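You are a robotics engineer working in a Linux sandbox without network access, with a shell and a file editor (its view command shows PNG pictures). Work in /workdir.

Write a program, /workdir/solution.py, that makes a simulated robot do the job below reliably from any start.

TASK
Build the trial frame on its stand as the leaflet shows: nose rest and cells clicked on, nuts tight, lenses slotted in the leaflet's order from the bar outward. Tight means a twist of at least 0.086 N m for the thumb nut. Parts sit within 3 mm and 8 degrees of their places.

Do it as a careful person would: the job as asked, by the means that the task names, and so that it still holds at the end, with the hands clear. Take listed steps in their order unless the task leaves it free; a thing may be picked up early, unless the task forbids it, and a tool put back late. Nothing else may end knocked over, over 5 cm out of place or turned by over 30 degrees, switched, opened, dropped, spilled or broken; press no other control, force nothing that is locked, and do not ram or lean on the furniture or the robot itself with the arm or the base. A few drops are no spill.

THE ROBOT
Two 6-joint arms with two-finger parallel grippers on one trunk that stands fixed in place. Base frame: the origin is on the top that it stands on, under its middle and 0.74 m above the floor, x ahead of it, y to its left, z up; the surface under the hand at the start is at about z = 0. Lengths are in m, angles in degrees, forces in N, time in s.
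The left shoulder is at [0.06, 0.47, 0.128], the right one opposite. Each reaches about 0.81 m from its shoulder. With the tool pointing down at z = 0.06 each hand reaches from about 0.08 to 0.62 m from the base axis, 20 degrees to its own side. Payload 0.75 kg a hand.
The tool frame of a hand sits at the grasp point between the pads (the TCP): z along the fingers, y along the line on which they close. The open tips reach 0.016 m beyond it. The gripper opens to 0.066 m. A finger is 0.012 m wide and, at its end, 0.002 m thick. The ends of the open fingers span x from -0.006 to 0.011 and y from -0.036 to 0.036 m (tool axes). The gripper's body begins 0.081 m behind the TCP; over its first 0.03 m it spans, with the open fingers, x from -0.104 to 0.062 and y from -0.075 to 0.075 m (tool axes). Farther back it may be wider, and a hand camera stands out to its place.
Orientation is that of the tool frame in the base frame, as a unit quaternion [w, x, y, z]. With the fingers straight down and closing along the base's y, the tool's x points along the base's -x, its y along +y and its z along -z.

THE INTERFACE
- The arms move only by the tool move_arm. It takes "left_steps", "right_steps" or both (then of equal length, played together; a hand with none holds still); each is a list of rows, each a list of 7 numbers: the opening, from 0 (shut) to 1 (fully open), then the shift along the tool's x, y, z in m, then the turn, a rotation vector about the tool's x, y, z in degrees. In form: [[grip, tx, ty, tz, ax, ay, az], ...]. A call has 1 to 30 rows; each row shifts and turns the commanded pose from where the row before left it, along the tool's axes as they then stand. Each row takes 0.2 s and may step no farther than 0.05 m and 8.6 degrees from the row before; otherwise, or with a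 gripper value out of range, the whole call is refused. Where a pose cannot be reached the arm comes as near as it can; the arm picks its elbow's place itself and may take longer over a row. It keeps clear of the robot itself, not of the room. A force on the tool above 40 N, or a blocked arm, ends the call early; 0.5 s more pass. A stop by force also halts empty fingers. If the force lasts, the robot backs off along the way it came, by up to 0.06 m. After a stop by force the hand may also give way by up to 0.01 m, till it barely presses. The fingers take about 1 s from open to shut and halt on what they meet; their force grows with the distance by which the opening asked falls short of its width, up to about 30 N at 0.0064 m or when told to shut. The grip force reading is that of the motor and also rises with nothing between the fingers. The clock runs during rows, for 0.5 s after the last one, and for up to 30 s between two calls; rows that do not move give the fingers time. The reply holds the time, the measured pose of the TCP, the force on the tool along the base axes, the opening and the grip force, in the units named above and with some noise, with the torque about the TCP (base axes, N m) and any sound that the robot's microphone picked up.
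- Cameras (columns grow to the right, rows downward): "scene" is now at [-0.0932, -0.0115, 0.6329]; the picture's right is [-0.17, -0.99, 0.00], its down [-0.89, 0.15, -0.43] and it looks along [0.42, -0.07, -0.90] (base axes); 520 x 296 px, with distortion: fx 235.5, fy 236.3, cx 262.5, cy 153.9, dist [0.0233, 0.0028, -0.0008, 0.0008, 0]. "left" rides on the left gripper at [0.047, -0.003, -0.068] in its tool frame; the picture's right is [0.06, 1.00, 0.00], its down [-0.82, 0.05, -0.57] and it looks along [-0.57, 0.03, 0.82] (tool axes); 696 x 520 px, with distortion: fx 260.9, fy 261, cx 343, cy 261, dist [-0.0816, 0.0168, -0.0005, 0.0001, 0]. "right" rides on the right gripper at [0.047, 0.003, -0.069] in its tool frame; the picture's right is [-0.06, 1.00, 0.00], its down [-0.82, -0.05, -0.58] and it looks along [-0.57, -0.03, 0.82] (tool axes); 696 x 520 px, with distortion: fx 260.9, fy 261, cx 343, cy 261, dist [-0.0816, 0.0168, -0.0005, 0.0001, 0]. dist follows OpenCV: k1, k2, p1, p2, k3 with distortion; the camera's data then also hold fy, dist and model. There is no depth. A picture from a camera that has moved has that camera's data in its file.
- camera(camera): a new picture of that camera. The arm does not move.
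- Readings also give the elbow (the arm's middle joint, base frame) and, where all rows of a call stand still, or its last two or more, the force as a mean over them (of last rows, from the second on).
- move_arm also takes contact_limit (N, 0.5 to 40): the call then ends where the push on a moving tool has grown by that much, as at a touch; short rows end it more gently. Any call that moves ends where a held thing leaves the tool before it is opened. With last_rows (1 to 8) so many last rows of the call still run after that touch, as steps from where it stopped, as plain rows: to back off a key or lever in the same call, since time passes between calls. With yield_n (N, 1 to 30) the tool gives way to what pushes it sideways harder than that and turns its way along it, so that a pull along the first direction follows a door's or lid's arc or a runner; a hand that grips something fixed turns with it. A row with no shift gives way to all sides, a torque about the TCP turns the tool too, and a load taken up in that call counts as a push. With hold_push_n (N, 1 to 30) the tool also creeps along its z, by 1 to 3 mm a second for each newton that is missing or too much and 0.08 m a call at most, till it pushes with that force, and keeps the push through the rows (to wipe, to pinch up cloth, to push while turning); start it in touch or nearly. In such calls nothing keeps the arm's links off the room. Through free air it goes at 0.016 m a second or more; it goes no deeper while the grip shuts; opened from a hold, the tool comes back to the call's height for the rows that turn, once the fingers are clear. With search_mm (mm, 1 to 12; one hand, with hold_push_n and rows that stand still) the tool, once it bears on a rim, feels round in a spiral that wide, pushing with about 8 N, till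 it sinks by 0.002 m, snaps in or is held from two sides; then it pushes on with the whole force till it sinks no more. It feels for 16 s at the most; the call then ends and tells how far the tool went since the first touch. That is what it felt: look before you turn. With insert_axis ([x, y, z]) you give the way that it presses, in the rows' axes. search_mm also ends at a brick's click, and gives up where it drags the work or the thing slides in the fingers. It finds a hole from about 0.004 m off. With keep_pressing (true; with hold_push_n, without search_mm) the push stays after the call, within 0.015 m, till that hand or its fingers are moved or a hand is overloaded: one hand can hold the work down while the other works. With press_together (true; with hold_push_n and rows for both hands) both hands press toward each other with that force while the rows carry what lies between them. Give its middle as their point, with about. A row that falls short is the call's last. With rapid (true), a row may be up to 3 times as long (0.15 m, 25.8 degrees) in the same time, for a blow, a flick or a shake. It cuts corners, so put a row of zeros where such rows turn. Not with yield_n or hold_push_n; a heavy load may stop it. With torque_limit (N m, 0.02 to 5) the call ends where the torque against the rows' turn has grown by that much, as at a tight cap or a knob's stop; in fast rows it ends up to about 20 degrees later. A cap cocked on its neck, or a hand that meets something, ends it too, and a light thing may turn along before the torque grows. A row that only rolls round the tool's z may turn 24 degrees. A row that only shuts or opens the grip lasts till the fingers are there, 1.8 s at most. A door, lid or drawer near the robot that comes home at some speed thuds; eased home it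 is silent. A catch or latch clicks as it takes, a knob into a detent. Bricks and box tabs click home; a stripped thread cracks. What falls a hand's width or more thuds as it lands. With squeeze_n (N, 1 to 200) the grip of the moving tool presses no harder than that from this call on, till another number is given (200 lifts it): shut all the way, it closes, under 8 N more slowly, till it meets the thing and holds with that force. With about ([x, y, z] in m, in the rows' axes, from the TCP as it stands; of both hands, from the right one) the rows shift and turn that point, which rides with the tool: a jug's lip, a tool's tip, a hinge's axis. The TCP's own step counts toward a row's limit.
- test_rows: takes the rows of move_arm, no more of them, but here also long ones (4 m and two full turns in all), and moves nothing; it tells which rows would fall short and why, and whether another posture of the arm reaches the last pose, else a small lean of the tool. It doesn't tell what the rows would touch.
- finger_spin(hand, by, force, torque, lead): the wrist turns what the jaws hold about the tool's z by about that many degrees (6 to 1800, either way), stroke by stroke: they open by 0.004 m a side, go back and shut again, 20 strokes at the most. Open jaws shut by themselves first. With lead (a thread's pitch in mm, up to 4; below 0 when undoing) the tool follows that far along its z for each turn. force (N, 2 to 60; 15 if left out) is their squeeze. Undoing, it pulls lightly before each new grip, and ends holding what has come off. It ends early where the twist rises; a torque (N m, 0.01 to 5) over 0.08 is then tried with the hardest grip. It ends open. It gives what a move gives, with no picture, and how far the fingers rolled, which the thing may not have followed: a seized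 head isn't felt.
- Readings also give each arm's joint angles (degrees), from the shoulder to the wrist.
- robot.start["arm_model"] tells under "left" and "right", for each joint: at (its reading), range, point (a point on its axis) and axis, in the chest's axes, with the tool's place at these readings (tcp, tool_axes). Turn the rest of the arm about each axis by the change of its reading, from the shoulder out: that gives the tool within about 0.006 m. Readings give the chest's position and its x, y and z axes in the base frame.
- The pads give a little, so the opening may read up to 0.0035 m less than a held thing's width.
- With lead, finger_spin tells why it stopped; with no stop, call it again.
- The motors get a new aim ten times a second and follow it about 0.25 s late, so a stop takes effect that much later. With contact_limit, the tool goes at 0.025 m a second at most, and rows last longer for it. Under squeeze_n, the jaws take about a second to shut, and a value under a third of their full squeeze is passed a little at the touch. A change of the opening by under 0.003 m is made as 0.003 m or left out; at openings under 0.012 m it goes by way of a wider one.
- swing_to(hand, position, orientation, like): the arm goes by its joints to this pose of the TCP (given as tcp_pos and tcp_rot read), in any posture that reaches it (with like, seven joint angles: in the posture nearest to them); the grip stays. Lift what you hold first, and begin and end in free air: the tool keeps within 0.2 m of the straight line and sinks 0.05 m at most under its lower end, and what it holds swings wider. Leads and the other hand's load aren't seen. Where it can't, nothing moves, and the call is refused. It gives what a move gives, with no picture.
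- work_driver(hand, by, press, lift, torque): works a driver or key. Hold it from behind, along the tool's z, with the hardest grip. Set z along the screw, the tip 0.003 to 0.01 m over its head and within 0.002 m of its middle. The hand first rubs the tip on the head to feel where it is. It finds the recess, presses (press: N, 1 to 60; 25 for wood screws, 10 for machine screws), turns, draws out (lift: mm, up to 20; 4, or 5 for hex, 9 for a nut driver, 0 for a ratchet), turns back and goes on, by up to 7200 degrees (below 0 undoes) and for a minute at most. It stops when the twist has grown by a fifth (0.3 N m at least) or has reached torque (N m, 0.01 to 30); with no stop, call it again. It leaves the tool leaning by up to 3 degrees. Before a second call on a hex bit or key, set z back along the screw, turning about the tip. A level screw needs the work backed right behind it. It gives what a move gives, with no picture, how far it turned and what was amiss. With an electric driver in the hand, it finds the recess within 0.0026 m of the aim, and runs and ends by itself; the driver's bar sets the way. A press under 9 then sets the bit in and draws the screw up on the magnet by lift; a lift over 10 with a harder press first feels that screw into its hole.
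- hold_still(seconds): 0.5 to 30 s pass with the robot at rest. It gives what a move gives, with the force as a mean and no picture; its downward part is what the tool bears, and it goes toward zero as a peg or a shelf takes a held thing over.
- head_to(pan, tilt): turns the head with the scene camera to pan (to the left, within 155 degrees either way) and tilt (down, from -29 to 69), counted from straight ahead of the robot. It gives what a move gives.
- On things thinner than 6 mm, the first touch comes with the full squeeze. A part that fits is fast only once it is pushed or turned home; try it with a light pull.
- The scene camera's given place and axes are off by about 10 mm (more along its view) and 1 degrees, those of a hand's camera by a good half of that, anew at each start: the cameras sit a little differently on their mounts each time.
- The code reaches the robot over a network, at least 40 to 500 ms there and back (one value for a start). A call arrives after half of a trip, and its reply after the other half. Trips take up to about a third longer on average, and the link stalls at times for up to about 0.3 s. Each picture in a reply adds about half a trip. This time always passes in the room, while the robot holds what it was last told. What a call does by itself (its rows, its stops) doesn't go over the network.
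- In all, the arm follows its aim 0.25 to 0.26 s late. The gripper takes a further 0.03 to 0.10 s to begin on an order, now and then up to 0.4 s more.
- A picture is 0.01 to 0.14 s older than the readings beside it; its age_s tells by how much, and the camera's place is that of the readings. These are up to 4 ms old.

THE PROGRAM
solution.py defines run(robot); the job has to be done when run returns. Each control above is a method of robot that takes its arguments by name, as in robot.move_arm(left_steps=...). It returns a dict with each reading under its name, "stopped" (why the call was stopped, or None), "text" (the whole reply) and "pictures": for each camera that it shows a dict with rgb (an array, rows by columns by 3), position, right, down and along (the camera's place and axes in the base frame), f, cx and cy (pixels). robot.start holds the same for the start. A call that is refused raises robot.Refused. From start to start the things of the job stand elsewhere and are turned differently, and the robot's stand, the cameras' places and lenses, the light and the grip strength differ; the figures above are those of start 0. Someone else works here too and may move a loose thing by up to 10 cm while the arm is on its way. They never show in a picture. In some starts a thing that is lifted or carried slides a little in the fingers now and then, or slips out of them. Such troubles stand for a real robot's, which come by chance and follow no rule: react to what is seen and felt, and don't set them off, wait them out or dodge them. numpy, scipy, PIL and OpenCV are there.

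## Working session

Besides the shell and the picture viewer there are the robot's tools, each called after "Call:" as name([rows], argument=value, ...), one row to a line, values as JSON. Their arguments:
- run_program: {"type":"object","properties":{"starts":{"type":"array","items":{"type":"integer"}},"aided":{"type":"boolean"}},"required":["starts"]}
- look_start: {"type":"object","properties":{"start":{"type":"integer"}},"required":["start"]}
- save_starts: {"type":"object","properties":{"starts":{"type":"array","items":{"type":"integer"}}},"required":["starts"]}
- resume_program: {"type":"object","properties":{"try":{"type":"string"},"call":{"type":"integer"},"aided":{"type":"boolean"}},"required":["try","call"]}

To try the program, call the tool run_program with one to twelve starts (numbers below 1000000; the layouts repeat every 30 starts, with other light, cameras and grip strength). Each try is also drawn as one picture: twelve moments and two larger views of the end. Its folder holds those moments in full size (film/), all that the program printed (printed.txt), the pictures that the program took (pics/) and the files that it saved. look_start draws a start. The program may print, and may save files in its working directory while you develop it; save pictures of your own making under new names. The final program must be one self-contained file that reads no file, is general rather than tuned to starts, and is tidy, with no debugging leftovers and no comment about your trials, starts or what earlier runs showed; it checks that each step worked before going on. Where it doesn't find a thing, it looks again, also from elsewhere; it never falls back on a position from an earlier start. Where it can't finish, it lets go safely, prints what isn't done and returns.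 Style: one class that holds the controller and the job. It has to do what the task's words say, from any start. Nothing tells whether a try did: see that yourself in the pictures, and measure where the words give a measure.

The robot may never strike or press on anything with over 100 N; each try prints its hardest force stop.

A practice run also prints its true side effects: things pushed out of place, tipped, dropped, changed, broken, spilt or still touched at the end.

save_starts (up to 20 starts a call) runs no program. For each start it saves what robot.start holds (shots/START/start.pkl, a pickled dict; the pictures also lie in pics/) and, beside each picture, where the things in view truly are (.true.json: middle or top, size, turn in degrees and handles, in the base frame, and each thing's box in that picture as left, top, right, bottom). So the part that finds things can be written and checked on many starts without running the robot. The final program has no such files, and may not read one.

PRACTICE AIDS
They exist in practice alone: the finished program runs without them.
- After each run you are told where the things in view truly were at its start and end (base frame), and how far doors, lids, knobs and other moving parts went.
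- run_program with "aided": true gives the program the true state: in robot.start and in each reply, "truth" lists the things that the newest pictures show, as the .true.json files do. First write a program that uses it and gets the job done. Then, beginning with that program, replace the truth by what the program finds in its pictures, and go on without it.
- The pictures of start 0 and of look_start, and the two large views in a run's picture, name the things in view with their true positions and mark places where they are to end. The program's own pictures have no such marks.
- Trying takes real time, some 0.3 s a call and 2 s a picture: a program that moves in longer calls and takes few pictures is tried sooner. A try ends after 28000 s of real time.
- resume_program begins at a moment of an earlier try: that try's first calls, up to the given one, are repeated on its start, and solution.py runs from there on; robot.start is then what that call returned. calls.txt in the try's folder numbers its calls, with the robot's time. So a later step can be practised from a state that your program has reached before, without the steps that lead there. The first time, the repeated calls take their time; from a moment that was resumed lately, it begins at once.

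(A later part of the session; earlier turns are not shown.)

```bash
cd /workdir && cat src/d_arms.py src/e_things.py
```

```text
# ---------------------------------------------------------------------------
# The arms: six joints each, and the errors by which they differ from their readings.
# ---------------------------------------------------------------------------

SIDE = {'left': 1, 'right': -1}
UPPER, BEND, FORE, TOOL = 305.94, 11.25, 299.87, 199.82
LOWEST = np.array([-172, -100, 27, -150, 12, -172])
HIGHEST = np.array([172, 68, 172, 150, 123, 172])
PARKED = np.array([10.0, -25, 105, 0, 88, 0])
# Newton metres by which each joint resists a turn of one degree.
STIFFNESS = np.array([1.1, 6.7, 5.7, 0.25, 0.94, 0.26])
# Spread of: joint offsets, sag of shoulder and elbow, the base's pose, link lengths, the tool's pose.
ERROR_SPREAD = np.array([1, 1.5, 1.5, 2.5, 2.5, 2.5, 0.5, 0.5, 9, 9, 5, 0.5, 0.5, 0.5, 1.5, 1.5,
                         0.7, 0.7, 0.7, 0.2, 0.2, 0.2])
EXACT = np.zeros(len(ERROR_SPREAD))


def turn_y(angle, p=(0, 0, 0)):
    c, s = math.cos(angle * RAD), math.sin(angle * RAD)
    return np.array([[c, 0, s, p[0]], [0, 1, 0, p[1]], [-s, 0, c, p[2]], [0, 0, 0, 1]])


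def turn_z(angle, p=(0, 0, 0)):
    c, s = math.cos(angle * RAD), math.sin(angle * RAD)
    return np.array([[c, -s, 0, p[0]], [s, c, 0, p[1]], [0, 0, 1, p[2]], [0, 0, 0, 1]])


def leverage(q):
    """How gravity loads the shoulder and the elbow."""
    fore = math.sin((q[1] + q[2]) * RAD)
    return np.array([math.sin((q[1] + BEND) * RAD) + 0.6 * fore, fore]) - (1.0, 0.9)


def arm_base(hand, errors):
    return pose(errors[8:11] + (60, 470 * SIDE[hand], 128), errors[11:14])


def links(hand, q, errors=EXACT):
    """Frames of the six joints and of the tool."""
    q = q + errors[:6]
    q[1:3] += errors[6:8] * leverage(q)
    side, frames = -SIDE[hand], [arm_base(hand, errors)]
    for step in (turn_z(side * q[0]), turn_y(q[1] + BEND), turn_y(q[2] - BEND, (0, 0, UPPER + errors[14])),
                 turn_z(side * q[3], (0, 0, FORE + errors[15])), turn_y(q[4]), turn_z(side * q[5]),
                 pose(errors[16:19] + (0, 0, TOOL), errors[19:22])):
        frames.append(frames[-1] @ step)
    return frames[1:]


def joints_for(hand, tool, errors=EXACT):
    """Joint readings that put the tool there; out of reach, the elbow comes out straight."""
    flange = inv(arm_base(hand, errors)) @ tool @ inv(pose(errors[16:19] + (0, 0, TOOL), errors[19:22]))
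    x, y, z = flange[:3, 3]
    upper, fore = UPPER + errors[14], FORE + errors[15]
    elbow = math.acos(min(1, max(-1, (x * x + y * y + z * z - upper ** 2 - fore ** 2) / (2 * upper * fore))))
    lift = math.atan2(math.hypot(x, y), z) - math.atan2(fore * math.sin(elbow), upper + fore * math.cos(elbow))
    heading = math.atan2(y, x)
    w = (turn_z(heading / RAD) @ turn_y((lift + elbow) / RAD)).T @ flange
    side = -SIDE[hand]
    q = np.array([side * heading, lift, elbow, side * math.atan2(w[1, 2], w[0, 2]),
                  math.acos(min(1, max(-1, w[2, 2]))), side * math.atan2(w[2, 1], -w[2, 0])]) / RAD
    q[1:3] += (-BEND, BEND)
    q[1:3] -= errors[6:8] * leverage(q)
    return q - errors[:6]


def slack(q):
    """How far the joints are from their nearest limit."""
    return min((q - LOWEST).min(), (HIGHEST - q).min())


def error_jacobian(hand, q, errors):
    """The tool's motion, in the room's frame, for each of the arm's errors."""
    frames = links(hand, q, errors)
    moves = [adjoint(f) for f in frames]
    axes = np.array([m[:, 4] if k in (1, 2, 4) else -SIDE[hand] * m[:, 5] for k, m in enumerate(moves[:6])]).T
    return np.c_[axes, axes[:, 1:3] * leverage(q), adjoint(pose(frames[0][:3, 3])),
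                 moves[1][:, 2], moves[2][:, 2], moves[6]]


def yielding(hand, q, point, force):
    """By how much the joints' aims have to lead them for a point of the tool to push with a force."""
    at = carry(links(hand, q)[-1], point)
    slope = (adjoint(pose(-at)) @ error_jacobian(hand, q, EXACT))[:3, :6]
    return force @ slope / (1000 * RAD) / STIFFNESS


def leaning(hand, tool, pivot, lean):
    """A pose of the tool turned about a point in the room, so that the fingers point away from the shoulder."""
    axis = unit(np.cross(pivot - arm_base(hand, EXACT)[:3, 3], EZ))
    return pose(pivot, lean * axis) @ pose(-pivot) @ tool


def tool_reading(reply, hand):
    w, x, y, z = reply[hand + '_tcp_rot']
    return pose(np.array(reply[hand + '_tcp_pos']) * 1000, Rotation.from_quat((x, y, z, w)).as_matrix())


def joint_reading(reply, hand):
    """The joints' angles, refined by the tool's pose, which is read more finely."""
    q = np.delete(reply[hand + '_joint angles'], 2)
    tool = links(hand, q)[-1]
    weight = np.array([1, 1, 1, 1.3, 1.3, 1.3])
    slope = (adjoint(pose(-tool[:3, 3])) @ error_jacobian(hand, q, EXACT)[:, :6]) * weight[:, None]
    miss = gap(tool_reading(reply, hand), tool) * weight
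    return q + np.linalg.solve(slope.T @ slope + np.eye(6), slope.T @ miss)


def camera_reading(picture):
    axes = np.array([picture['right'], picture['down'], picture['along']], float).T
    return pose(np.array(picture['position']) * 1000, Rotation.from_matrix(axes).as_matrix())


def drag(q, way):
    """By how much each joint's aim has to lead it, against gravity and against friction along its way."""
    load = leverage(q)[0]
    sag = np.array([0, -1.1 - 0.8 * load, -0.33, 0.5 * math.sin(q[3] * RAD) * math.sin(q[4] * RAD),
                    -0.3 * math.sin((q[1] + q[2] + q[4]) * RAD), 0])
    return sag + way * np.array([0.22, 0.92 + 0.3 * load, 0.48, 0.18, 0.25, 0.22])


def between(a, b, share):
    return nudge(a, gap(b, a) * share)


def pointing(direction, side):
    """Axes with z along a direction and x as nearly as may be toward a side."""
    z = unit(direction)
    y = unit(np.cross(z, side))
    return np.c_[np.cross(y, z), y, z]


FINGERS = finger_solids()
# For keeping clear of things: a finger as plain wedges, and the rail, wrist, bracket and camera of a hand.
FINGER = make_shape({'dark': [
    np.vstack([box((-2, 8.5), (0, 1.9), (16,)), box((-21.5, 19.5), (0, 22), (-35.5,))]),
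    box((-27, 27), (0, 26), (-81, -35.5))]})
PALM = make_shape({'dark': [
    box((-22, 22), (-75, 75), (-103, -81)), prism(circle(38, count=8), (-235, -101)),
    box((-104, -20), (-24, 24), (-135, -81)), box((20, 62), (-16, 16), (-110, -62))]})
FINGER_ROOT = box((-21, 19), (8, 26), (-85, -68))
FOREARM = make_shape({'dark': [box((-35, 35), (-40, 40), (-310, 30))]})
PALM_CLOUD = PALM.cloud[np.unique((PALM.cloud / 9).round(), axis=0, return_index=True)[1]]
FINGER_CLOUD = FINGER.cloud[np.unique((FINGER.cloud / 3).round(), axis=0, return_index=True)[1]]


def both_fingers(points, opening):
    points = points + (0, opening / 2, 0)
    return [points, points * (1, -1, 1)]


def hand_cloud(opening):
    return np.vstack([PALM_CLOUD, *both_fingers(FINGER_CLOUD, opening)])


def hand_hull(opening):
    return np.vstack([PALM.hull, *both_fingers(FINGER.hull, opening)])


def hand_clearance(points, narrow, wide, reach=6.0):
    """How far points (in the tool's frame) stay from a hand whose opening goes from narrow to wide.

    The palm is given 4 mm more room than the fingers.
    """
    if len(points) == 0:
        return reach
    folded, y = points.copy(), np.abs(points[:, 1])
    folded[:, 1] = np.minimum(y - narrow / 2, np.maximum(y - wide / 2, 1.0))
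    return -max(depth_in(FINGER, folded, reach).max(), depth_in(PALM, points, reach + 4).max() + 4)


# Balls (x, y, z, radius) that cover a hand, for keeping it from the other arm and the room.
HAND_BALLS = np.array([(2, 18, -5, 26), (2, -18, -5, 26), (0, 32, -50, 36), (0, -32, -50, 36), (0, 48, -92, 36),
                       (0, -48, -92, 36), (-72, 0, -108, 46), (42, 0, -86, 34), (0, 0, -125, 48), (0, 0, -190, 48)])
MAST_BALLS = np.linspace((0, 0, 30, 50), (-60, 0, 630, 50), 12)
# The middle of what a hand's camera sees beside the fingers, as a direction in the tool's frame.
SIGHT = np.array([-0.156, 0, 0.988])
DOWN = np.diag([-1.0, 1.0, -1.0])


def arm_balls(hand, q, errors):
    frames = links(hand, q, errors)
    shoulder, elbow, wrist = (frames[k][:3, 3] for k in (1, 2, 3))
    limbs = np.vstack([np.linspace(shoulder, elbow, 5), np.linspace(elbow, wrist, 7)[1:-1]])
    return np.vstack([np.c_[limbs, np.full(len(limbs), 50)],
                      np.c_[carry(frames[6], HAND_BALLS[:, :3]), HAND_BALLS[:, 3]]])


def ball_gap(a, b):
    return (np.linalg.norm(a[:, None, :3] - b[:, :3], axis=2) - a[:, 3:] - b[:, 3]).min()


# ---------------------------------------------------------------------------
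# The job, as the leaflet shows it.
# ---------------------------------------------------------------------------

SHAPES = {'stand': make_shape(stand_solids()), 'parts board': make_shape(parts_board_solids()),
          'lens board': make_shape(lens_board_solids()), 'bar': make_shape(bar_solids()),
          'nose rest': make_shape(nose_rest_solids()), 'cell': make_shape(cell_solids()),
          'side arm': make_shape(side_arm_solids()), 'nut': make_shape(nut_solids())}
# Material and half size of the three flat things that the parts stand on.
PLATES = {'stand': ('teal', (91.7, 79.7)), 'parts board': ('wood', (99.8, 99.8)),
          'lens board': ('wood', (99.8, 99.8))}
# Lenses from the bar outward, for the cells on the left and on the right as seen from the front.
LENS_ORDER = {-1: ('red', 'yellow', 'green'), 1: ('black', 'blue', 'white')}
SHAPES.update({colour + ' lens': make_shape(lens_solids(colour)) for side in LENS_ORDER.values() for colour in side})
# Where the parts are kept: the board and the poses on it.
HOMES = {'bar': ('lens board', [pose((0, 62, 32))]), 'nose rest': ('parts board', [pose((66, -72, 54.3))]),
         'cell': ('parts board', [pose((55, 12, 70)), pose((55, 78, 70))]),
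         'side arm': ('parts board', [pose((-42, -65, 43)), pose((-80, -65, 43))]),
         'nut': ('parts board', [pose((2, -75, PLATE_TOP)), pose((2, -35, PLATE_TOP))])}
HOMES['lens'] = 'lens board', [pose((x, y, 27.3)) for x in (-62, 0, 62) for y in (-8, -68)]
# The directions of each kind of part that can point up when it lies loose.
RESTS = {'bar': [EZ, EY], 'nut': [EZ, -EZ, EY], 'lens': [EY],
         'nose rest': [(0, -0.94, -0.35), (0, 0.9, 0.44), (-0.99, 0, -0.11), (0.99, 0, -0.11)],
         'cell': [EY, (0, 0.85, -0.53), (0, -0.96, 0.28), EZ, (0.91, 0.05, -0.4), (-0.91, 0.05, -0.4)],
         'side arm': [(0, 0.21, 0.98), EX, -EX, -EZ]}
# Those of them in which it is safe to lay the part down for a new grip.
STEADY = {'bar': RESTS['bar'], 'nut': RESTS['nut'], 'lens': [], 'nose rest': RESTS['nose rest'],
          'cell': RESTS['cell'][:3], 'side arm': RESTS['side arm'][:3]}
# Where each kind of part may be pinched: the middle between the fingers, the closing axis, the width and a cost.
PINCHES = {
    'bar': [((x, 0, -4), EY, 9.8, abs(x) / 2) for x in (0, -30, 30)]
           + [((x, 0, -5.9), EZ, 11.8, 15) for x in (-32, 32)],
    'nose rest': [((x, 0, -1.5), EY, 16.7, abs(x)) for x in (0, -2.5, 2.5)]
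                 + [((0, y, 1), EX, 11.8, 5 + abs(y)) for y in (0, -3, 3)] + [((0, 0, 9.5), EX, 10.3, 15)]
                 + [((x, 13, -34), EY, 13.3, 8) for x in (-6, 6)]
                 + [((0, 7.65, -19), EY, 3.3, 12), ((0, 7.65, -19), EX, 5.8, 12), ((0, 13, -38.5), EX, 21.5, 20)],
    'cell': [((0, 0, -1.5), EY, 16.7, 0), ((0, 0, -1), EX, 15.6, 10), ((0, -20, -56), EX, 16.4, 25)]
            + [((0, y, -37), EX, 46.4, 0) for y in (-9, -22)]
            + [((x, -18.5, -39), EY, 25.6, 10) for x in (-20, 20)]
            + [(rot((0, a, 0)) @ (0, -5.5, -20.1) - 35.7 * EZ, rot((0, a, 0)) @ EZ, 6.3, 25) for a in (-42, 42)],
    'side arm': [((0, y, 5.5), EX, 8.8, abs(y - 55) / 3) for y in (35, 55, 90)]
                + [((0, y, 4.9), EZ, 9.4, abs(y - 60) / 3) for y in (35, 60, 88)],
    'nut': [((0, 0, 8.5), EX, 15.6, 0), ((0, 0, 5), EX, 15.6, 5), ((0, 0, 6), EZ, 12, 20)],
    'lens': [((0, 0, 38), EY, 2.7, 0), ((0, 0, 26), EY, 2.7, 10), ((0, 0, -13), EY, 2.7, 20)]
            + [((0, y, 0), EX, 37.7, 10) for y in (-3, 3)]}
# The point of the tool that goes to a pinch's middle, and the middle of the shut fingers' end.
BITE, TIP = np.array([3.2, 0, 12]), np.array([3.4, 0, 16])


def seat_of(entry, keys, tops, play, behind=0, drop=0, catch=3.0, left=0, heed=(1, 1, 1)):
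    """How a kind of part goes in.

    entry: the height at which it meets its seat; keys: its points that have to be in line by then;
    tops: where it can be pressed; play: how it may lie once it is in; behind: how far behind the seat
    it comes down at first; drop: the most that it may be dropped; catch: how high it may stay when
    lowered; left: how high it stays till it is fastened; heed: how much its turn about each axis counts.
    """
    return SimpleNamespace(entry=entry, keys=np.array(keys, float), tops=np.array(tops, float), play=play,
                           behind=behind, drop=drop, catch=catch, left=left, heed=heed)


SEATS = {
    'bar': seat_of(8, [(-70, 0, -12), (70, 0, -12)], [(-55, 0, 0), (55, 0, 0)], (0.6, 0.4, 0.3, 1, 0.2, 0.3),
                   heed=(0.4, 1, 1)),
    'nose rest': seat_of(11, [(-6, 0, -11), (6, 0, -11)], [(0, 0, 11.8)], (1, 0.4, 0.4, 1, 1, 1), 6, catch=4, left=1),
    'cell': seat_of(11, [(-8, 0, -11), (8, 0, -11)], [(0, 0, 4)], (1, 0.4, 0.4, 1, 1, 1), -7, catch=4, left=1),
    'side arm': seat_of(11, [(0, 0, 0), (0, 80, 0)], [(0, 28, 9.6)], (0.6, 0.6, 0.3, 0.4, 1, 0.6)),
    'nut': seat_of(8, [(0, 0, 0)], [(0, 0, 12)], (0.4, 0.4, 1.5, 2, 2, 0.1), catch=6, left=4.2, heed=(1, 1, 0)),
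    'lens': seat_of(15.5, [(-17, 0, -8), (17, 0, -8)], [(0, 0, 40.6)], (0.8, 0.6, 0.4, 1.5, 3, 1.5), -3, drop=10)}
CLIPS = 'nose rest', 'cell'
FASTENED = *CLIPS, 'nut'
MOST_STEPS = 30
# Where a part is aimed beside its seat, after it has not gone in so many times.
DITHER = [(0, 0), (0, 0), (0, 0.9), (0, -0.9), (1.3, 0), (-1.3, 0)]
# The width of a nut, and the twist that the wrist has to read on it: what makes it tight, with a margin, and friction.
NUT_WIDTH, TIGHT = 15.6, 0.2
# The leaflet is a card that leans back from its lower edge; all else on the bench is lower than the ceiling.
LEAFLET_LEAN, LEAFLET_HALF, LEAFLET_HEIGHT = 27, 214, 300
LEAFLET_DRAWINGS = [(153, 38), (25, 42), (-128, 42)] + [(y, z) for y in (153, 52, -50, -151) for z in (124, 212)]
CEILING = 118
# Where the hands pass a part, how far from it the taking hand starts, and the least cost of changing the hold.
MEETING, STAND_OFF, PASSING = (230, 0, 180), 90, 70
# The merit from which a part counts as seen; how far one is looked for around its pose; how it may shift on the way.
PLAIN = 0.3
LEEWAY = {'loose': (6, 6, 1.5, 4, 4, 10), 'held': (4, 1, 4, 3, 15, 3), 'placed': (2, 2, 3, 3, 3, 3)}
CARRIED = (0.4, 0.1, 0.8, 0.3, 1.5, 0.3)


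def leaflet_pose(view):
    """The pose of the leaflet's lower edge, found by its dark drawings on light paper; None if not in view."""
    around = [(-15, 0), (15, 0), (0, -6), (-45, 6), (45, 6), (0, -28)]
    spots = carry(turn_y(LEAFLET_LEAN), [(0, y + dy, z + dz) for y, z in LEAFLET_DRAWINGS for dy, dz in around])
    feet = level_grid(np.arange(340, 640, 5.0), np.arange(-220, 320, 5.0), 0).reshape(-1, 1, 3)
    light, found = np.log(cv2.GaussianBlur(view.grey, (0, 0), 1.5) + 10), []
    for yaw in range(-30, 31, 2):
        pixels = pixels_of(view, feet + spots @ rot((0, 0, yaw)).T)
        level, clear = (sample(image, pixels).reshape(len(feet), -1, 6) for image in (light, view.clear))
        contrast = np.minimum(level[..., 3:].min(2) - level[..., :3].max(2), level[..., 3:].min(2) - level.max(2) + 0.4)
        score = np.mean(ramp(contrast, 0, 0.35) * clear.min(2), 1)
        found.append((score.max(), yaw, score.argmax()))
    score, yaw, k = max(found)
    return turn_z(yaw, feet[k, 0]) if score > 0.35 else None


@functools.cache
def grasps_of(model, kind):
    """The ways to hold a kind of part: poses of the tool in its frame, at every slant about each closing axis."""
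    grasps = []
    for (middle, axis, width, cost), slant, flip in itertools.product(PINCHES[kind], range(0, 360, 15), (1, -1)):
        y, z = flip * axis, rot(slant * axis) @ (EX if axis[1] else EY)
        tool = pose(middle, np.c_[np.cross(y, z), y, z]) @ pose(-BITE)
        if hand_clearance(carry(inv(tool), SHAPES[model].cloud), width + 1.4, width + 8) > 0.2:
            grasps.append(Node(tool=tool, width=width, cost=cost))
    return grasps


def turns_of(kind):
    """The turns that leave a kind of part as it was."""
    return [turn_z(angle) for angle in range(0, 180 if kind == 'nut' else 1, 30)]


@functools.cache
def hands_apart(giver, taker):
    """The least room between a hand that holds a part and one that comes along its own axis to take it."""
    if giver.tool[:3, 2] @ taker.tool[:3, 2] > 0.55:
        return 0.0
    least = 8.0
    for back in (0, 10, 25, 50):
        relative = inv(giver.tool) @ taker.tool @ pose((0, 0, -back))
        least = min(least, hand_clearance(carry(relative, hand_cloud(taker.width + 12)), giver.width, giver.width + 8, 8))
        if least > 0:
            least = min(least, hand_clearance(carry(inv(relative), hand_cloud(giver.width)), taker.width, taker.width + 12, 8))
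        if least <= 0:
            break
    return least


@functools.cache
def rests_for(model, kind, grasp):
    """The resting poses in which a part can be laid on the bench, or taken from it, with a grasp."""
    rests = [resting_pose(SHAPES[model], unit(up)) for up in STEADY[kind]]
    return {k: rest for k, rest in enumerate(rests) if (rest @ grasp.tool)[2, 2] < -0.6
            and abs((rest @ grasp.tool)[2, 1]) < 0.2 and carry(rest @ grasp.tool, hand_hull(grasp.width + 12))[:, 2].min() > 0.6}
```

```bash
cd /workdir && cat src/f_control.py src/g_look.py
```

```text
class Setback(Exception):
    """A step did not go as planned."""


class FrameBuilder:
    """Builds the trial frame with two arms and their hand cameras."""

    def __init__(self, robot):
        self.robot = robot
        self.cov = np.zeros((0, 0))
        self.things, self.leaflet, self.heard, self.touched = [], pose((455, 0, 0)), '', False
        self.arms = [self.add_arm(hand) for hand in SIDE]
        self.take_readings(robot.start)
        self.stand, self.parts_board, self.lens_board = self.plates = [self.add_thing(name, name) for name in PLATES]
        self.parts = self.add_parts()

    # -- What is known: one filter over the arms' errors and the poses of all things -------------

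    def add_unknowns(self, spread):
        count = len(self.cov)
        self.cov = np.pad(self.cov, (0, len(spread)))
        self.cov[count:, count:] = np.diag(np.square(spread))
        return slice(count, count + len(spread))

    def add_arm(self, hand):
        picture = self.robot.start['pictures'][hand]
        tool = tool_reading(self.robot.start, hand)
        mount = inv(tool) @ camera_reading(picture)
        arm = Node(name=hand, kind='arm', state='free', parent=None, errors=EXACT.copy(), load=None, grip=1.0,
                   at=self.add_unknowns(ERROR_SPREAD), q=joints_for(hand, tool), aim=None, sure=False,
                   way=np.zeros(6), bias=np.zeros((2, 6)), mount=mount, white=grey_level(picture['rgb']),
                   examined=False)
        arm.camera = Node(name=hand + ' camera', kind='camera', parent=arm, local=mount,
                          at=self.add_unknowns((5, 4, 7, 0.4, 0.4, 0.4)))
        return arm

    def add_thing(self, name, model, base=None, goal=None):
        thing = Node(name=name, model=model, kind='lens' if model.endswith(' lens') else model, base=base, goal=goal,
                     shape=SHAPES[model], parent=None, local=None, at=self.add_unknowns(np.zeros(6)), state='unseen',
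                     examined=False, done=False, steps=0, misses=0, last_seen=None, blanks=[], failed=[])
        self.things.append(thing)
        return thing

    def other(self, arm):
        return self.arms[arm is self.arms[0]]

    def place_of(self, node):
        """The pose in the room of an arm's tool, a camera or a thing."""
        if node is None:
            return np.eye(4)
        if node.kind == 'arm':
            return links(node.name, node.q, node.errors)[-1]
        return self.place_of(node.parent) @ node.local

    def motion_of(self, node):
        """How a node moves in the room with each of the filter's unknowns."""
        out = np.zeros((6, len(self.cov)))
        while node is not None:
            out[:, node.at] = (error_jacobian(node.name, node.q, node.errors) if node.kind == 'arm'
                               else adjoint(self.place_of(node)))
            node = node.parent
        return out

    def relative_motion(self, thing, node):
        """The same for a thing as seen from a node, along the thing's own axes."""
        return adjoint(inv(self.place_of(thing))) @ (self.motion_of(thing) - self.motion_of(node))

    def put(self, thing, parent, place, state):
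        """Forget where a thing was and take it to be about there."""
        thing.parent, thing.local, thing.state = parent, inv(self.place_of(parent)) @ place, state
        self.cov[thing.at] = self.cov[:, thing.at] = 0

    def attach(self, thing, parent, state):
        """From now on the thing moves with another parent."""
        change = np.eye(len(self.cov))
        change[thing.at] = self.relative_motion(thing, parent)
        thing.local = inv(self.place_of(parent)) @ self.place_of(thing)
        thing.parent, thing.state, self.cov = parent, state, change @ self.cov @ change.T

    def doubt(self, thing, spread, place):
        """Covariance for spreads about a thing's middle, along the tool's axes, its seat's or the room's."""
        axes = thing.local if thing.state == 'held' else np.eye(4) if thing.state == 'placed' else place
        return scatter(pose(thing.shape.middle, axes[:3, :3].T), spread)

    def loosen(self, thing, spread):
        self.cov[thing.at, thing.at] += self.doubt(thing, spread, self.place_of(thing))

    def fuse(self, thing, camera, fit, floor, gate):
        """Update the filter with a fitted pose, unless that is too far from what the filter expects."""
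        wanted = inv(self.place_of(camera)) @ fit.place

        def miss():
            return twist(inv(self.place_of(thing)) @ self.place_of(camera) @ wanted)

        jacobian = self.relative_motion(thing, camera)
        spread = self.cov @ jacobian.T
        prior = jacobian @ spread + 1e-6 * np.eye(6)
        blunt = np.linalg.inv(np.eye(6) + fit.information @ floor)
        information = blunt @ fit.information
        gain = np.linalg.inv(np.eye(6) + information @ prior)
        shift = prior @ gain @ (information @ miss() + blunt @ fit.pull)
        left_over = miss() - shift
        fit.surprise = shift @ np.linalg.solve(prior, shift) + left_over @ information @ left_over
        if fit.surprise > gate:
            return False
        for _ in range(2):
            step = spread @ np.linalg.solve(prior, miss() - left_over)
            for arm in self.arms:
                arm.errors = arm.errors + step[arm.at]
            for node in [arm.camera for arm in self.arms] + self.things:
                if node.local is not None:
                    node.local = stepped(node.local, step[node.at])
        self.cov = self.cov - spread @ gain @ information @ spread.T
        self.cov = (self.cov + self.cov.T) / 2
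        return True

    def set_joints(self, arm, q):
        """Take new joint readings; the tool's own small error fades as the posture changes."""
        kept = math.exp(-np.linalg.norm(q - arm.q) / 60)
        tool = np.arange(arm.at.stop - 6, arm.at.stop)
        arm.q, arm.errors = q, np.r_[arm.errors[:-6], arm.errors[-6:] * kept]
        self.cov[tool] *= kept
        self.cov[:, tool] *= kept
        self.cov[tool, tool] += (1 - kept ** 2 + 0.002) * ERROR_SPREAD[-6:] ** 2

    def take_readings(self, reply):
        for arm in self.arms:
            self.set_joints(arm, joint_reading(reply, arm.name))
            arm.opening = reply[arm.name + '_opening'] * 1000
            arm.force, arm.torque = (np.array(reply[arm.name + key]) for key in ('_ft_force', '_torque'))
        self.heard += reply.get('text', '')
        return reply

    # -- Moving ----------------------------------------------------------------------------------

    def call(self, control, **arguments):
        try:
            return self.take_readings(getattr(self.robot, control)(**arguments))
        except self.robot.Refused as refusal:
            raise Setback(f'{control} was refused: {refusal}') from refusal

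    def lead(self, arm, q):
        """The aim that brings the joints to q."""
        return q + drag(q, arm.way) + arm.bias[(arm.way > 0) * 1, range(6)]

    def posture(self, arm, tool):
        """The joints for a pose of the tool. To reach farther, the hand leans about its fingertips or its load."""
        pivot = carry(tool @ arm.load.local, arm.load.shape.middle) if arm.load else carry(tool, BITE)
        for lean in np.arange(0, 30, 0.5):
            q = joints_for(arm.name, leaning(arm.name, tool, pivot, lean), arm.errors)
            if q[2] >= LOWEST[2] and q[4] <= HIGHEST[4]:
                break
        return np.clip(q, LOWEST, HIGHEST)

    def anchor(self, arm):
        """Set the commanded pose anew, which rows can only change but not tell."""
        aim = self.lead(arm, self.posture(arm, self.place_of(arm)))
        tool = links(arm.name, aim)[-1]
        x, y, z, w = Rotation.from_matrix(tool[:3, :3]).as_quat()
        self.call('swing_to', hand=arm.name, position=(tool[:3, 3] / 1000).tolist(), orientation=[w, x, y, z],
                  like=np.insert(aim, 2, 0).tolist())
        arm.aim, arm.sure = aim, True

    def send(self, arm, aims, **options):
        """Play joint aims as rows; gives the reason if the arm was stopped."""
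        frames = [links(arm.name, arm.aim)[-1]]
        for aim in aims:
            start, end = frames[-1], links(arm.name, aim)[-1]
            step = gap(end, start)
            count = 1 + int(max(np.linalg.norm(step[:3]) / 49, np.linalg.norm(step[3:]) / 8.5))
            frames += [between(start, end, (k + 1) / count) for k in range(count)]
        for first in range(0, len(frames) - 1, 30):
            part = frames[first:first + 31]
            rows = [[arm.grip, *(twist(inv(a) @ b) / (1000, 1000, 1000, 1, 1, 1)).tolist()]
                    for a, b in zip(part, part[1:])]
            reply = self.call('move_arm', **{arm.name + '_steps': rows}, **options)
            if reply['stopped']:
                arm.aim, arm.sure = arm.q, False
                return reply['stopped']
        arm.aim = aims[-1]
        return None

    def move(self, arm, path, pace=32.0, learn=True, **options):
        """Take the joints along a path, at most pace millimetres a row, easing in and out."""
        path = np.array([arm.q, *path])
        tools = [links(arm.name, q)[-1] for q in path]
        steps = np.array([gap(b, a) for a, b in zip(tools, tools[1:])])
        cost = np.max([np.linalg.norm(steps[:, :3], axis=1), np.linalg.norm(steps[:, 3:], axis=1) * 4.2,
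                       np.abs(np.diff(path, axis=0)).max(1) * 3], 0)
        done = np.r_[0, np.cumsum(cost + 1e-6)]
        count = int(done[-1] / pace + min(2.9, 1 + done[-1] / 8))
        speed = np.minimum(1, np.minimum(np.arange(1, count + 1) / 2, np.arange(count, 0, -1) / 4))
        marks = np.cumsum(speed) / speed.sum() * done[-1]
        aims, last, stride = [], arm.q, np.zeros(6)
        for q in np.array([np.interp(marks, done, joint) for joint in path.T]).T:
            way = np.where(np.abs(q - last) > 0.02, np.sign(q - last), arm.way)
            stride = np.where(way == arm.way, stride, 0) + np.abs(q - last)
            arm.way, last = way, q
            aims.append(self.lead(arm, q))
        stopped = self.send(arm, aims, **options)
        arm.wanted, arm.trim = path[-1], np.zeros(6)
        if learn and not stopped:
            miss = (arm.aim - self.lead(arm, arm.q)) * (stride > 0.6)
            if np.abs(miss).max() > 1.2:
                arm.sure = False
            else:
                forward = (arm.way > 0) * 1
                arm.bias[forward, range(6)] += 0.3 * miss
                arm.bias[1 - forward, range(6)] += 0.15 * miss
        arm.offset = arm.bias[(arm.way > 0) * 1, range(6)]
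        return stopped

    def inch(self, arm, tool, key, along):
        """One short stage of an approach along a direction; gives the reason if the arm was stopped.

        It makes up for what the last stage missed at a key point of the tool.
        """
        def joints(place):
            return self.posture(arm, place @ pose(-key))

        here, last, goal = (place @ pose(key) for place in (
            self.place_of(arm), links(arm.name, arm.wanted, arm.errors)[-1], tool))
        shift, turn = np.split(gap(last, here), 2)
        miss = np.r_[shift - 0.7 * along * (shift @ along), along * (turn @ along)]
        arm.trim = arm.trim + 0.5 * miss
        arm.way = np.clip((joints(nudge(here, miss + gap(goal, last))) - arm.q) / 0.08, -1, 1)
        start, end = joints(nudge(last, arm.trim)), joints(nudge(goal, arm.trim))
        arm.wanted = joints(goal)
        return self.send(arm, [q + drag(q, arm.way) + arm.offset for q in ((start + 2 * end) / 3, end)])

    def roll(self, arm, opening, angle):
        """Set the grip and then turn the hand about its own axis."""
        arm.grip, count = opening / 66, 1 + int(abs(angle) / 23.9)
        rows = [[arm.grip, 0, 0, 0, 0, 0, turn] for turn in [0] + [angle / count] * count]
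        stopped = self.call('move_arm', **{arm.name + '_steps': rows})['stopped']
        arm.aim = arm.aim - SIDE[arm.name] * angle * np.eye(6)[5]
        if stopped:
            arm.aim, arm.sure = arm.q, False
        self.check(arm, stopped)

    def relax(self, arm):
        """Take the push off a hand, so that it stays where it is when it lets go."""
        arm.way, arm.wanted, arm.trim = arm.way / 2, arm.q, np.zeros(6)
        self.send(arm, [arm.q + drag(arm.q, arm.way) + arm.offset])

    def set_grip(self, arm, opening):
        arm.grip = min(1.0, opening / 66)
        self.send(arm, [arm.aim])

    def line_to(self, arm, tool):
        """The joint path that takes the tool straight to a pose."""
        start = self.place_of(arm)
        count = 1 + int(np.linalg.norm(gap(tool, start) * (1, 1, 1, 2, 2, 2)) / 8)
        return [self.posture(arm, between(start, tool, (k + 1) / count)) for k in range(count)]

    def aside(self, arm, tool, points, along):
        """How far points that ride with the tool are beside their places, across a direction."""
        miss = carry(tool, points) - carry(self.place_of(arm), points)
        return miss - np.outer(miss @ along, along)

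    # -- Looking ---------------------------------------------------------------------------------

    def snap(self, arm, picture=None):
        """A new view through a hand's camera."""
        if picture is None:
            picture = self.robot.camera(camera=arm.name)['pictures'][arm.name]
        self.set_joints(arm, joints_for(arm.name, camera_reading(picture) @ inv(arm.mount)))
        view = make_view(picture, arm.white)
        view.arm, view.pose = arm, self.place_of(arm.camera)
        own = [PALM.solids[0]] + [s for piece in FINGERS + [FINGER_ROOT] for s in both_fingers(piece, arm.opening)]
        mask_out(view, [carry(inv(arm.camera.local), solid) for solid in own])
        other = self.other(arm)
        frames = links(other.name, other.q, other.errors)
        view.hand = [(PALM, frames[6]), (FOREARM, frames[3])] + [
            (FINGER, frames[6] @ np.diag((1, side, 1, 1)) @ pose((0, other.opening / 2, 0))) for side in (1, -1)]
        return view

    def sight(self, view, thing, place):
        """A view with all that may hide a thing in it, if the thing is at that place."""
        back = inv(view.pose)
        middle = carry(back @ place, thing.shape.middle)
        others = []
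        for shape, where in view.hand + [(t.shape, self.place_of(t)) for t in self.things
                                         if t is not thing and t.state != 'unseen']:
            centre = carry(back @ where, shape.middle)
            along = np.clip(centre @ middle / (middle @ middle), 0, 1)
            if np.linalg.norm(centre - along * middle) < shape.radius + thing.shape.radius:
                others.append((shape, back @ where))
        return view, others

    def fit(self, view, thing, leeway=12, place=None, spread=np.zeros(6)):
        """Fit a thing in the newest view of a camera, near where the filter has it or near a place."""
        view.pose = self.place_of(view.arm.camera)
        place = self.place_of(thing) if place is None else place
        moves = adjoint(inv(place)) @ (self.motion_of(thing if thing.state != 'unseen' else None)
                                       - self.motion_of(view.arm.camera))
        cov = moves @ self.cov @ moves.T + self.doubt(thing, spread, place) + 1e-6 * np.eye(6)
        return align([self.sight(view, thing, place)], thing.shape, place, cov, leeway)

    def accept(self, view, thing, fit, gate=math.inf):
        """Take a fit into the filter, allowing for what is not exact in the shapes and the lens."""
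        ray = thing.shape.middle - (inv(fit.place) @ view.pose)[:3, 3]
        far, size = np.linalg.norm(ray), thing.shape.radius
        side = 0.1 + far / 1200
        turn = side / size / RAD
        floor = scatter(pose(thing.shape.middle, pointing(ray, (0.6, 0.7, 0.4))),
                        (side, side, side * max(1.5, far / size), 2 * turn, 2 * turn, turn))
        taken = self.fuse(thing, view.arm.camera, fit, floor, gate)
        view.pose = self.place_of(view.arm.camera)
        return taken

    def shift_to(self, view, thing, fit, spread):
        """A thing is found somewhere else than where it was."""
        self.put(thing, thing.parent, fit.prior, 'loose' if thing.state == 'unseen' else thing.state)
        self.loosen(thing, spread)
        self.accept(view, thing, fit)

    def calibrate(self, arm, picture=None):
        """Find how a camera sits on its hand from the look of the fingers."""
        view = self.snap(arm, picture)
        mask_out(view, [])
        arm.shape = make_shape({'dark': [s for piece in FINGERS for s in both_fingers(piece, arm.opening)]})
        if self.cov[arm.camera.at, arm.camera.at].trace() > 10:
            given, trials = arm.camera.local, []
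            for shift in itertools.product((0, -7, 7), (0,), (0, -9, 9), (0,), (0,), (0,)):
                arm.camera.local = nudge(given, np.array(shift))
                fit = self.fit(view, arm, 60)
                trials.append((fit.support, (inv(fit.place) @ view.pose)[:3, 3].tolist()))
            arm.camera.local = pose(max(trials)[1], given[:3, :3])
        fit = self.fit(view, arm, 6)
        if fit.support > 0.35:
            self.accept(view, arm, fit)
        return fit

    def in_view(self, view, thing):
        """The share of a thing that lies in the clear part of a view."""
        cloud = thing.shape.cloud[::1 + len(thing.shape.cloud) // 200]
        points = carry(inv(view.pose) @ self.place_of(thing), cloud)
        return np.mean(sample(view.clear, project(view, points)) * (points[:, 2] > 15))

    def plate_fit(self, view, plate):
        """The best fit of the stand or a board anywhere in a view, or None."""
        material, half = PLATES[plate.model]
        fits = [self.fit(view, plate, 12, spot @ turn_z(quarter), (15, 15, 0, 0, 0, 6))
                for spot in plate_spots(view, material, half, 2)
                for quarter in range(0, 360, 90 if half[0] == half[1] else 180)]
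        best = max((f for f in fits if f.count > 300 and f.support > 0.5), key=upright_support, default=None)
        return best if best and upright_support(best) > 0.35 else None

    def find_plates(self, view, wanted):
        """Search a view for plates, the plainest first; what stands on one is taken to have moved with it."""
        seen = []
        while True:
            fits = [(plate, self.plate_fit(view, plate)) for plate in wanted if plate not in seen]
            fits = [(plate, fit) for plate, fit in fits if fit]
            if not fits:
                return seen
            plate, fit = max(fits, key=lambda f: f[1].support * min(f[1].count, 450))
            if plate.state == 'unseen' or not self.accept(view, plate, fit, 30):
                self.shift_to(view, plate, fit, (60, 60, 0, 0, 0, 20))
            seen.append(plate)

    def track_plate(self, view, plate):
        """Follow a plate that may have been nudged, from a hand that may be a little off; tells whether it shows."""
        self.loosen(plate, (0.15, 0.15, 0, 0, 0, 0.05))
        near = self.fit(view, plate)
        far = self.fit(view, plate, spread=(3, 3, 2, 0.7, 0.7, 1)) if near.count > 200 else near
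        plain = near.support > 0.45 + 15 / (near.count + 1) and near.count > 70 + near.reach ** 2
        if plain and near.support > far.support - 0.04 and self.accept(view, plate, near, 30):
            return True
        if far is near or far.support < 0.45 + 30 / (far.count + 1):
            return False
        tool = np.arange(view.arm.at.stop - 6, view.arm.at.stop)
        self.cov[tool, tool] += 4 * ERROR_SPREAD[-6:] ** 2
        self.loosen(plate, (3, 3, 0, 0, 0, 1))
        return self.accept(view, plate, far, 40)

    def track_plates(self, view):
        """Follow the stand and the boards in a new view; gives those that it shows."""
        seen, missing = [], [plate for plate in self.plates if plate.state == 'unseen']
        for plate in sorted((p for p in self.plates if p not in missing), key=lambda p: -self.in_view(view, p)):
            share = self.in_view(view, plate)
            if share > 0.08 and self.track_plate(view, plate):
                seen.append(plate)
            elif share > 0.3:
                missing.append(plate)
        return seen + self.find_plates(view, missing)

    def fit_in(self, views, thing, place, spread):
        """Fit a thing in several views, whose poses are taken as they are."""
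        return align([self.sight(view, thing, place) for view in views], thing.shape, place,
                     self.doubt(thing, spread, place))

    def vacant(self, thing, place, leeway):
        """Whether a thing could be at a place without being inside another."""
        points, middle = carry(place, thing.shape.cloud[::3]), carry(place, thing.shape.middle)
        if any(np.linalg.norm(blank - middle[:2]) < 10 for blank in thing.blanks):
            return False
        for other in self.things:
            if other is not thing and other.state != 'unseen':
                back = inv(self.place_of(other))
                apart = np.linalg.norm(carry(back, middle) - other.shape.middle)
                twin = other.kind == thing.kind and apart < (6 if other.state == 'placed' else 13)
                if twin or depth_in(other.shape, carry(back, points)).max() > leeway:
                    return False
        return True

    def homes_of(self, thing):
        board, places = HOMES[thing.kind]
        board = next(plate for plate in self.plates if plate.name == board)
        return [self.place_of(board) @ place for place in places]

    def rests_of(self, thing):
        """The ways in which a thing may lie: on a level top, or astray on its holder."""
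        astray = [pose(home[:3, 3] * EZ - thing.shape.middle * (1, 1, 0)) for home in HOMES[thing.kind][1][:1]]
        return [resting_pose(thing.shape, unit(up)) for up in RESTS[thing.kind]] + astray

    def best_fit(self, views, thing, places, spread):
        fits = [self.fit_in(views, thing, place, spread) for place in places if self.vacant(thing, place, 4.5)]
        return max((fit for fit in fits if fit.count > 30 and self.vacant(thing, fit.place, 3)), key=merit, default=None)

    def sweep_for(self, views, thing, low, high):
        """The best fit of a thing that lies loose between two corners."""
        edges = [edge_maps(view, [outline(view, t.shape, inv(view.pose) @ self.place_of(t), step=1.5)
                                  for t in self.things if t is not thing and t.state != 'unseen']) for view in views]
        return self.best_fit(views, thing, sweep(views, edges, thing.shape, self.rests_of(thing), low, high, 24),
                             (3, 3, 2, 7, 7, 8))
```

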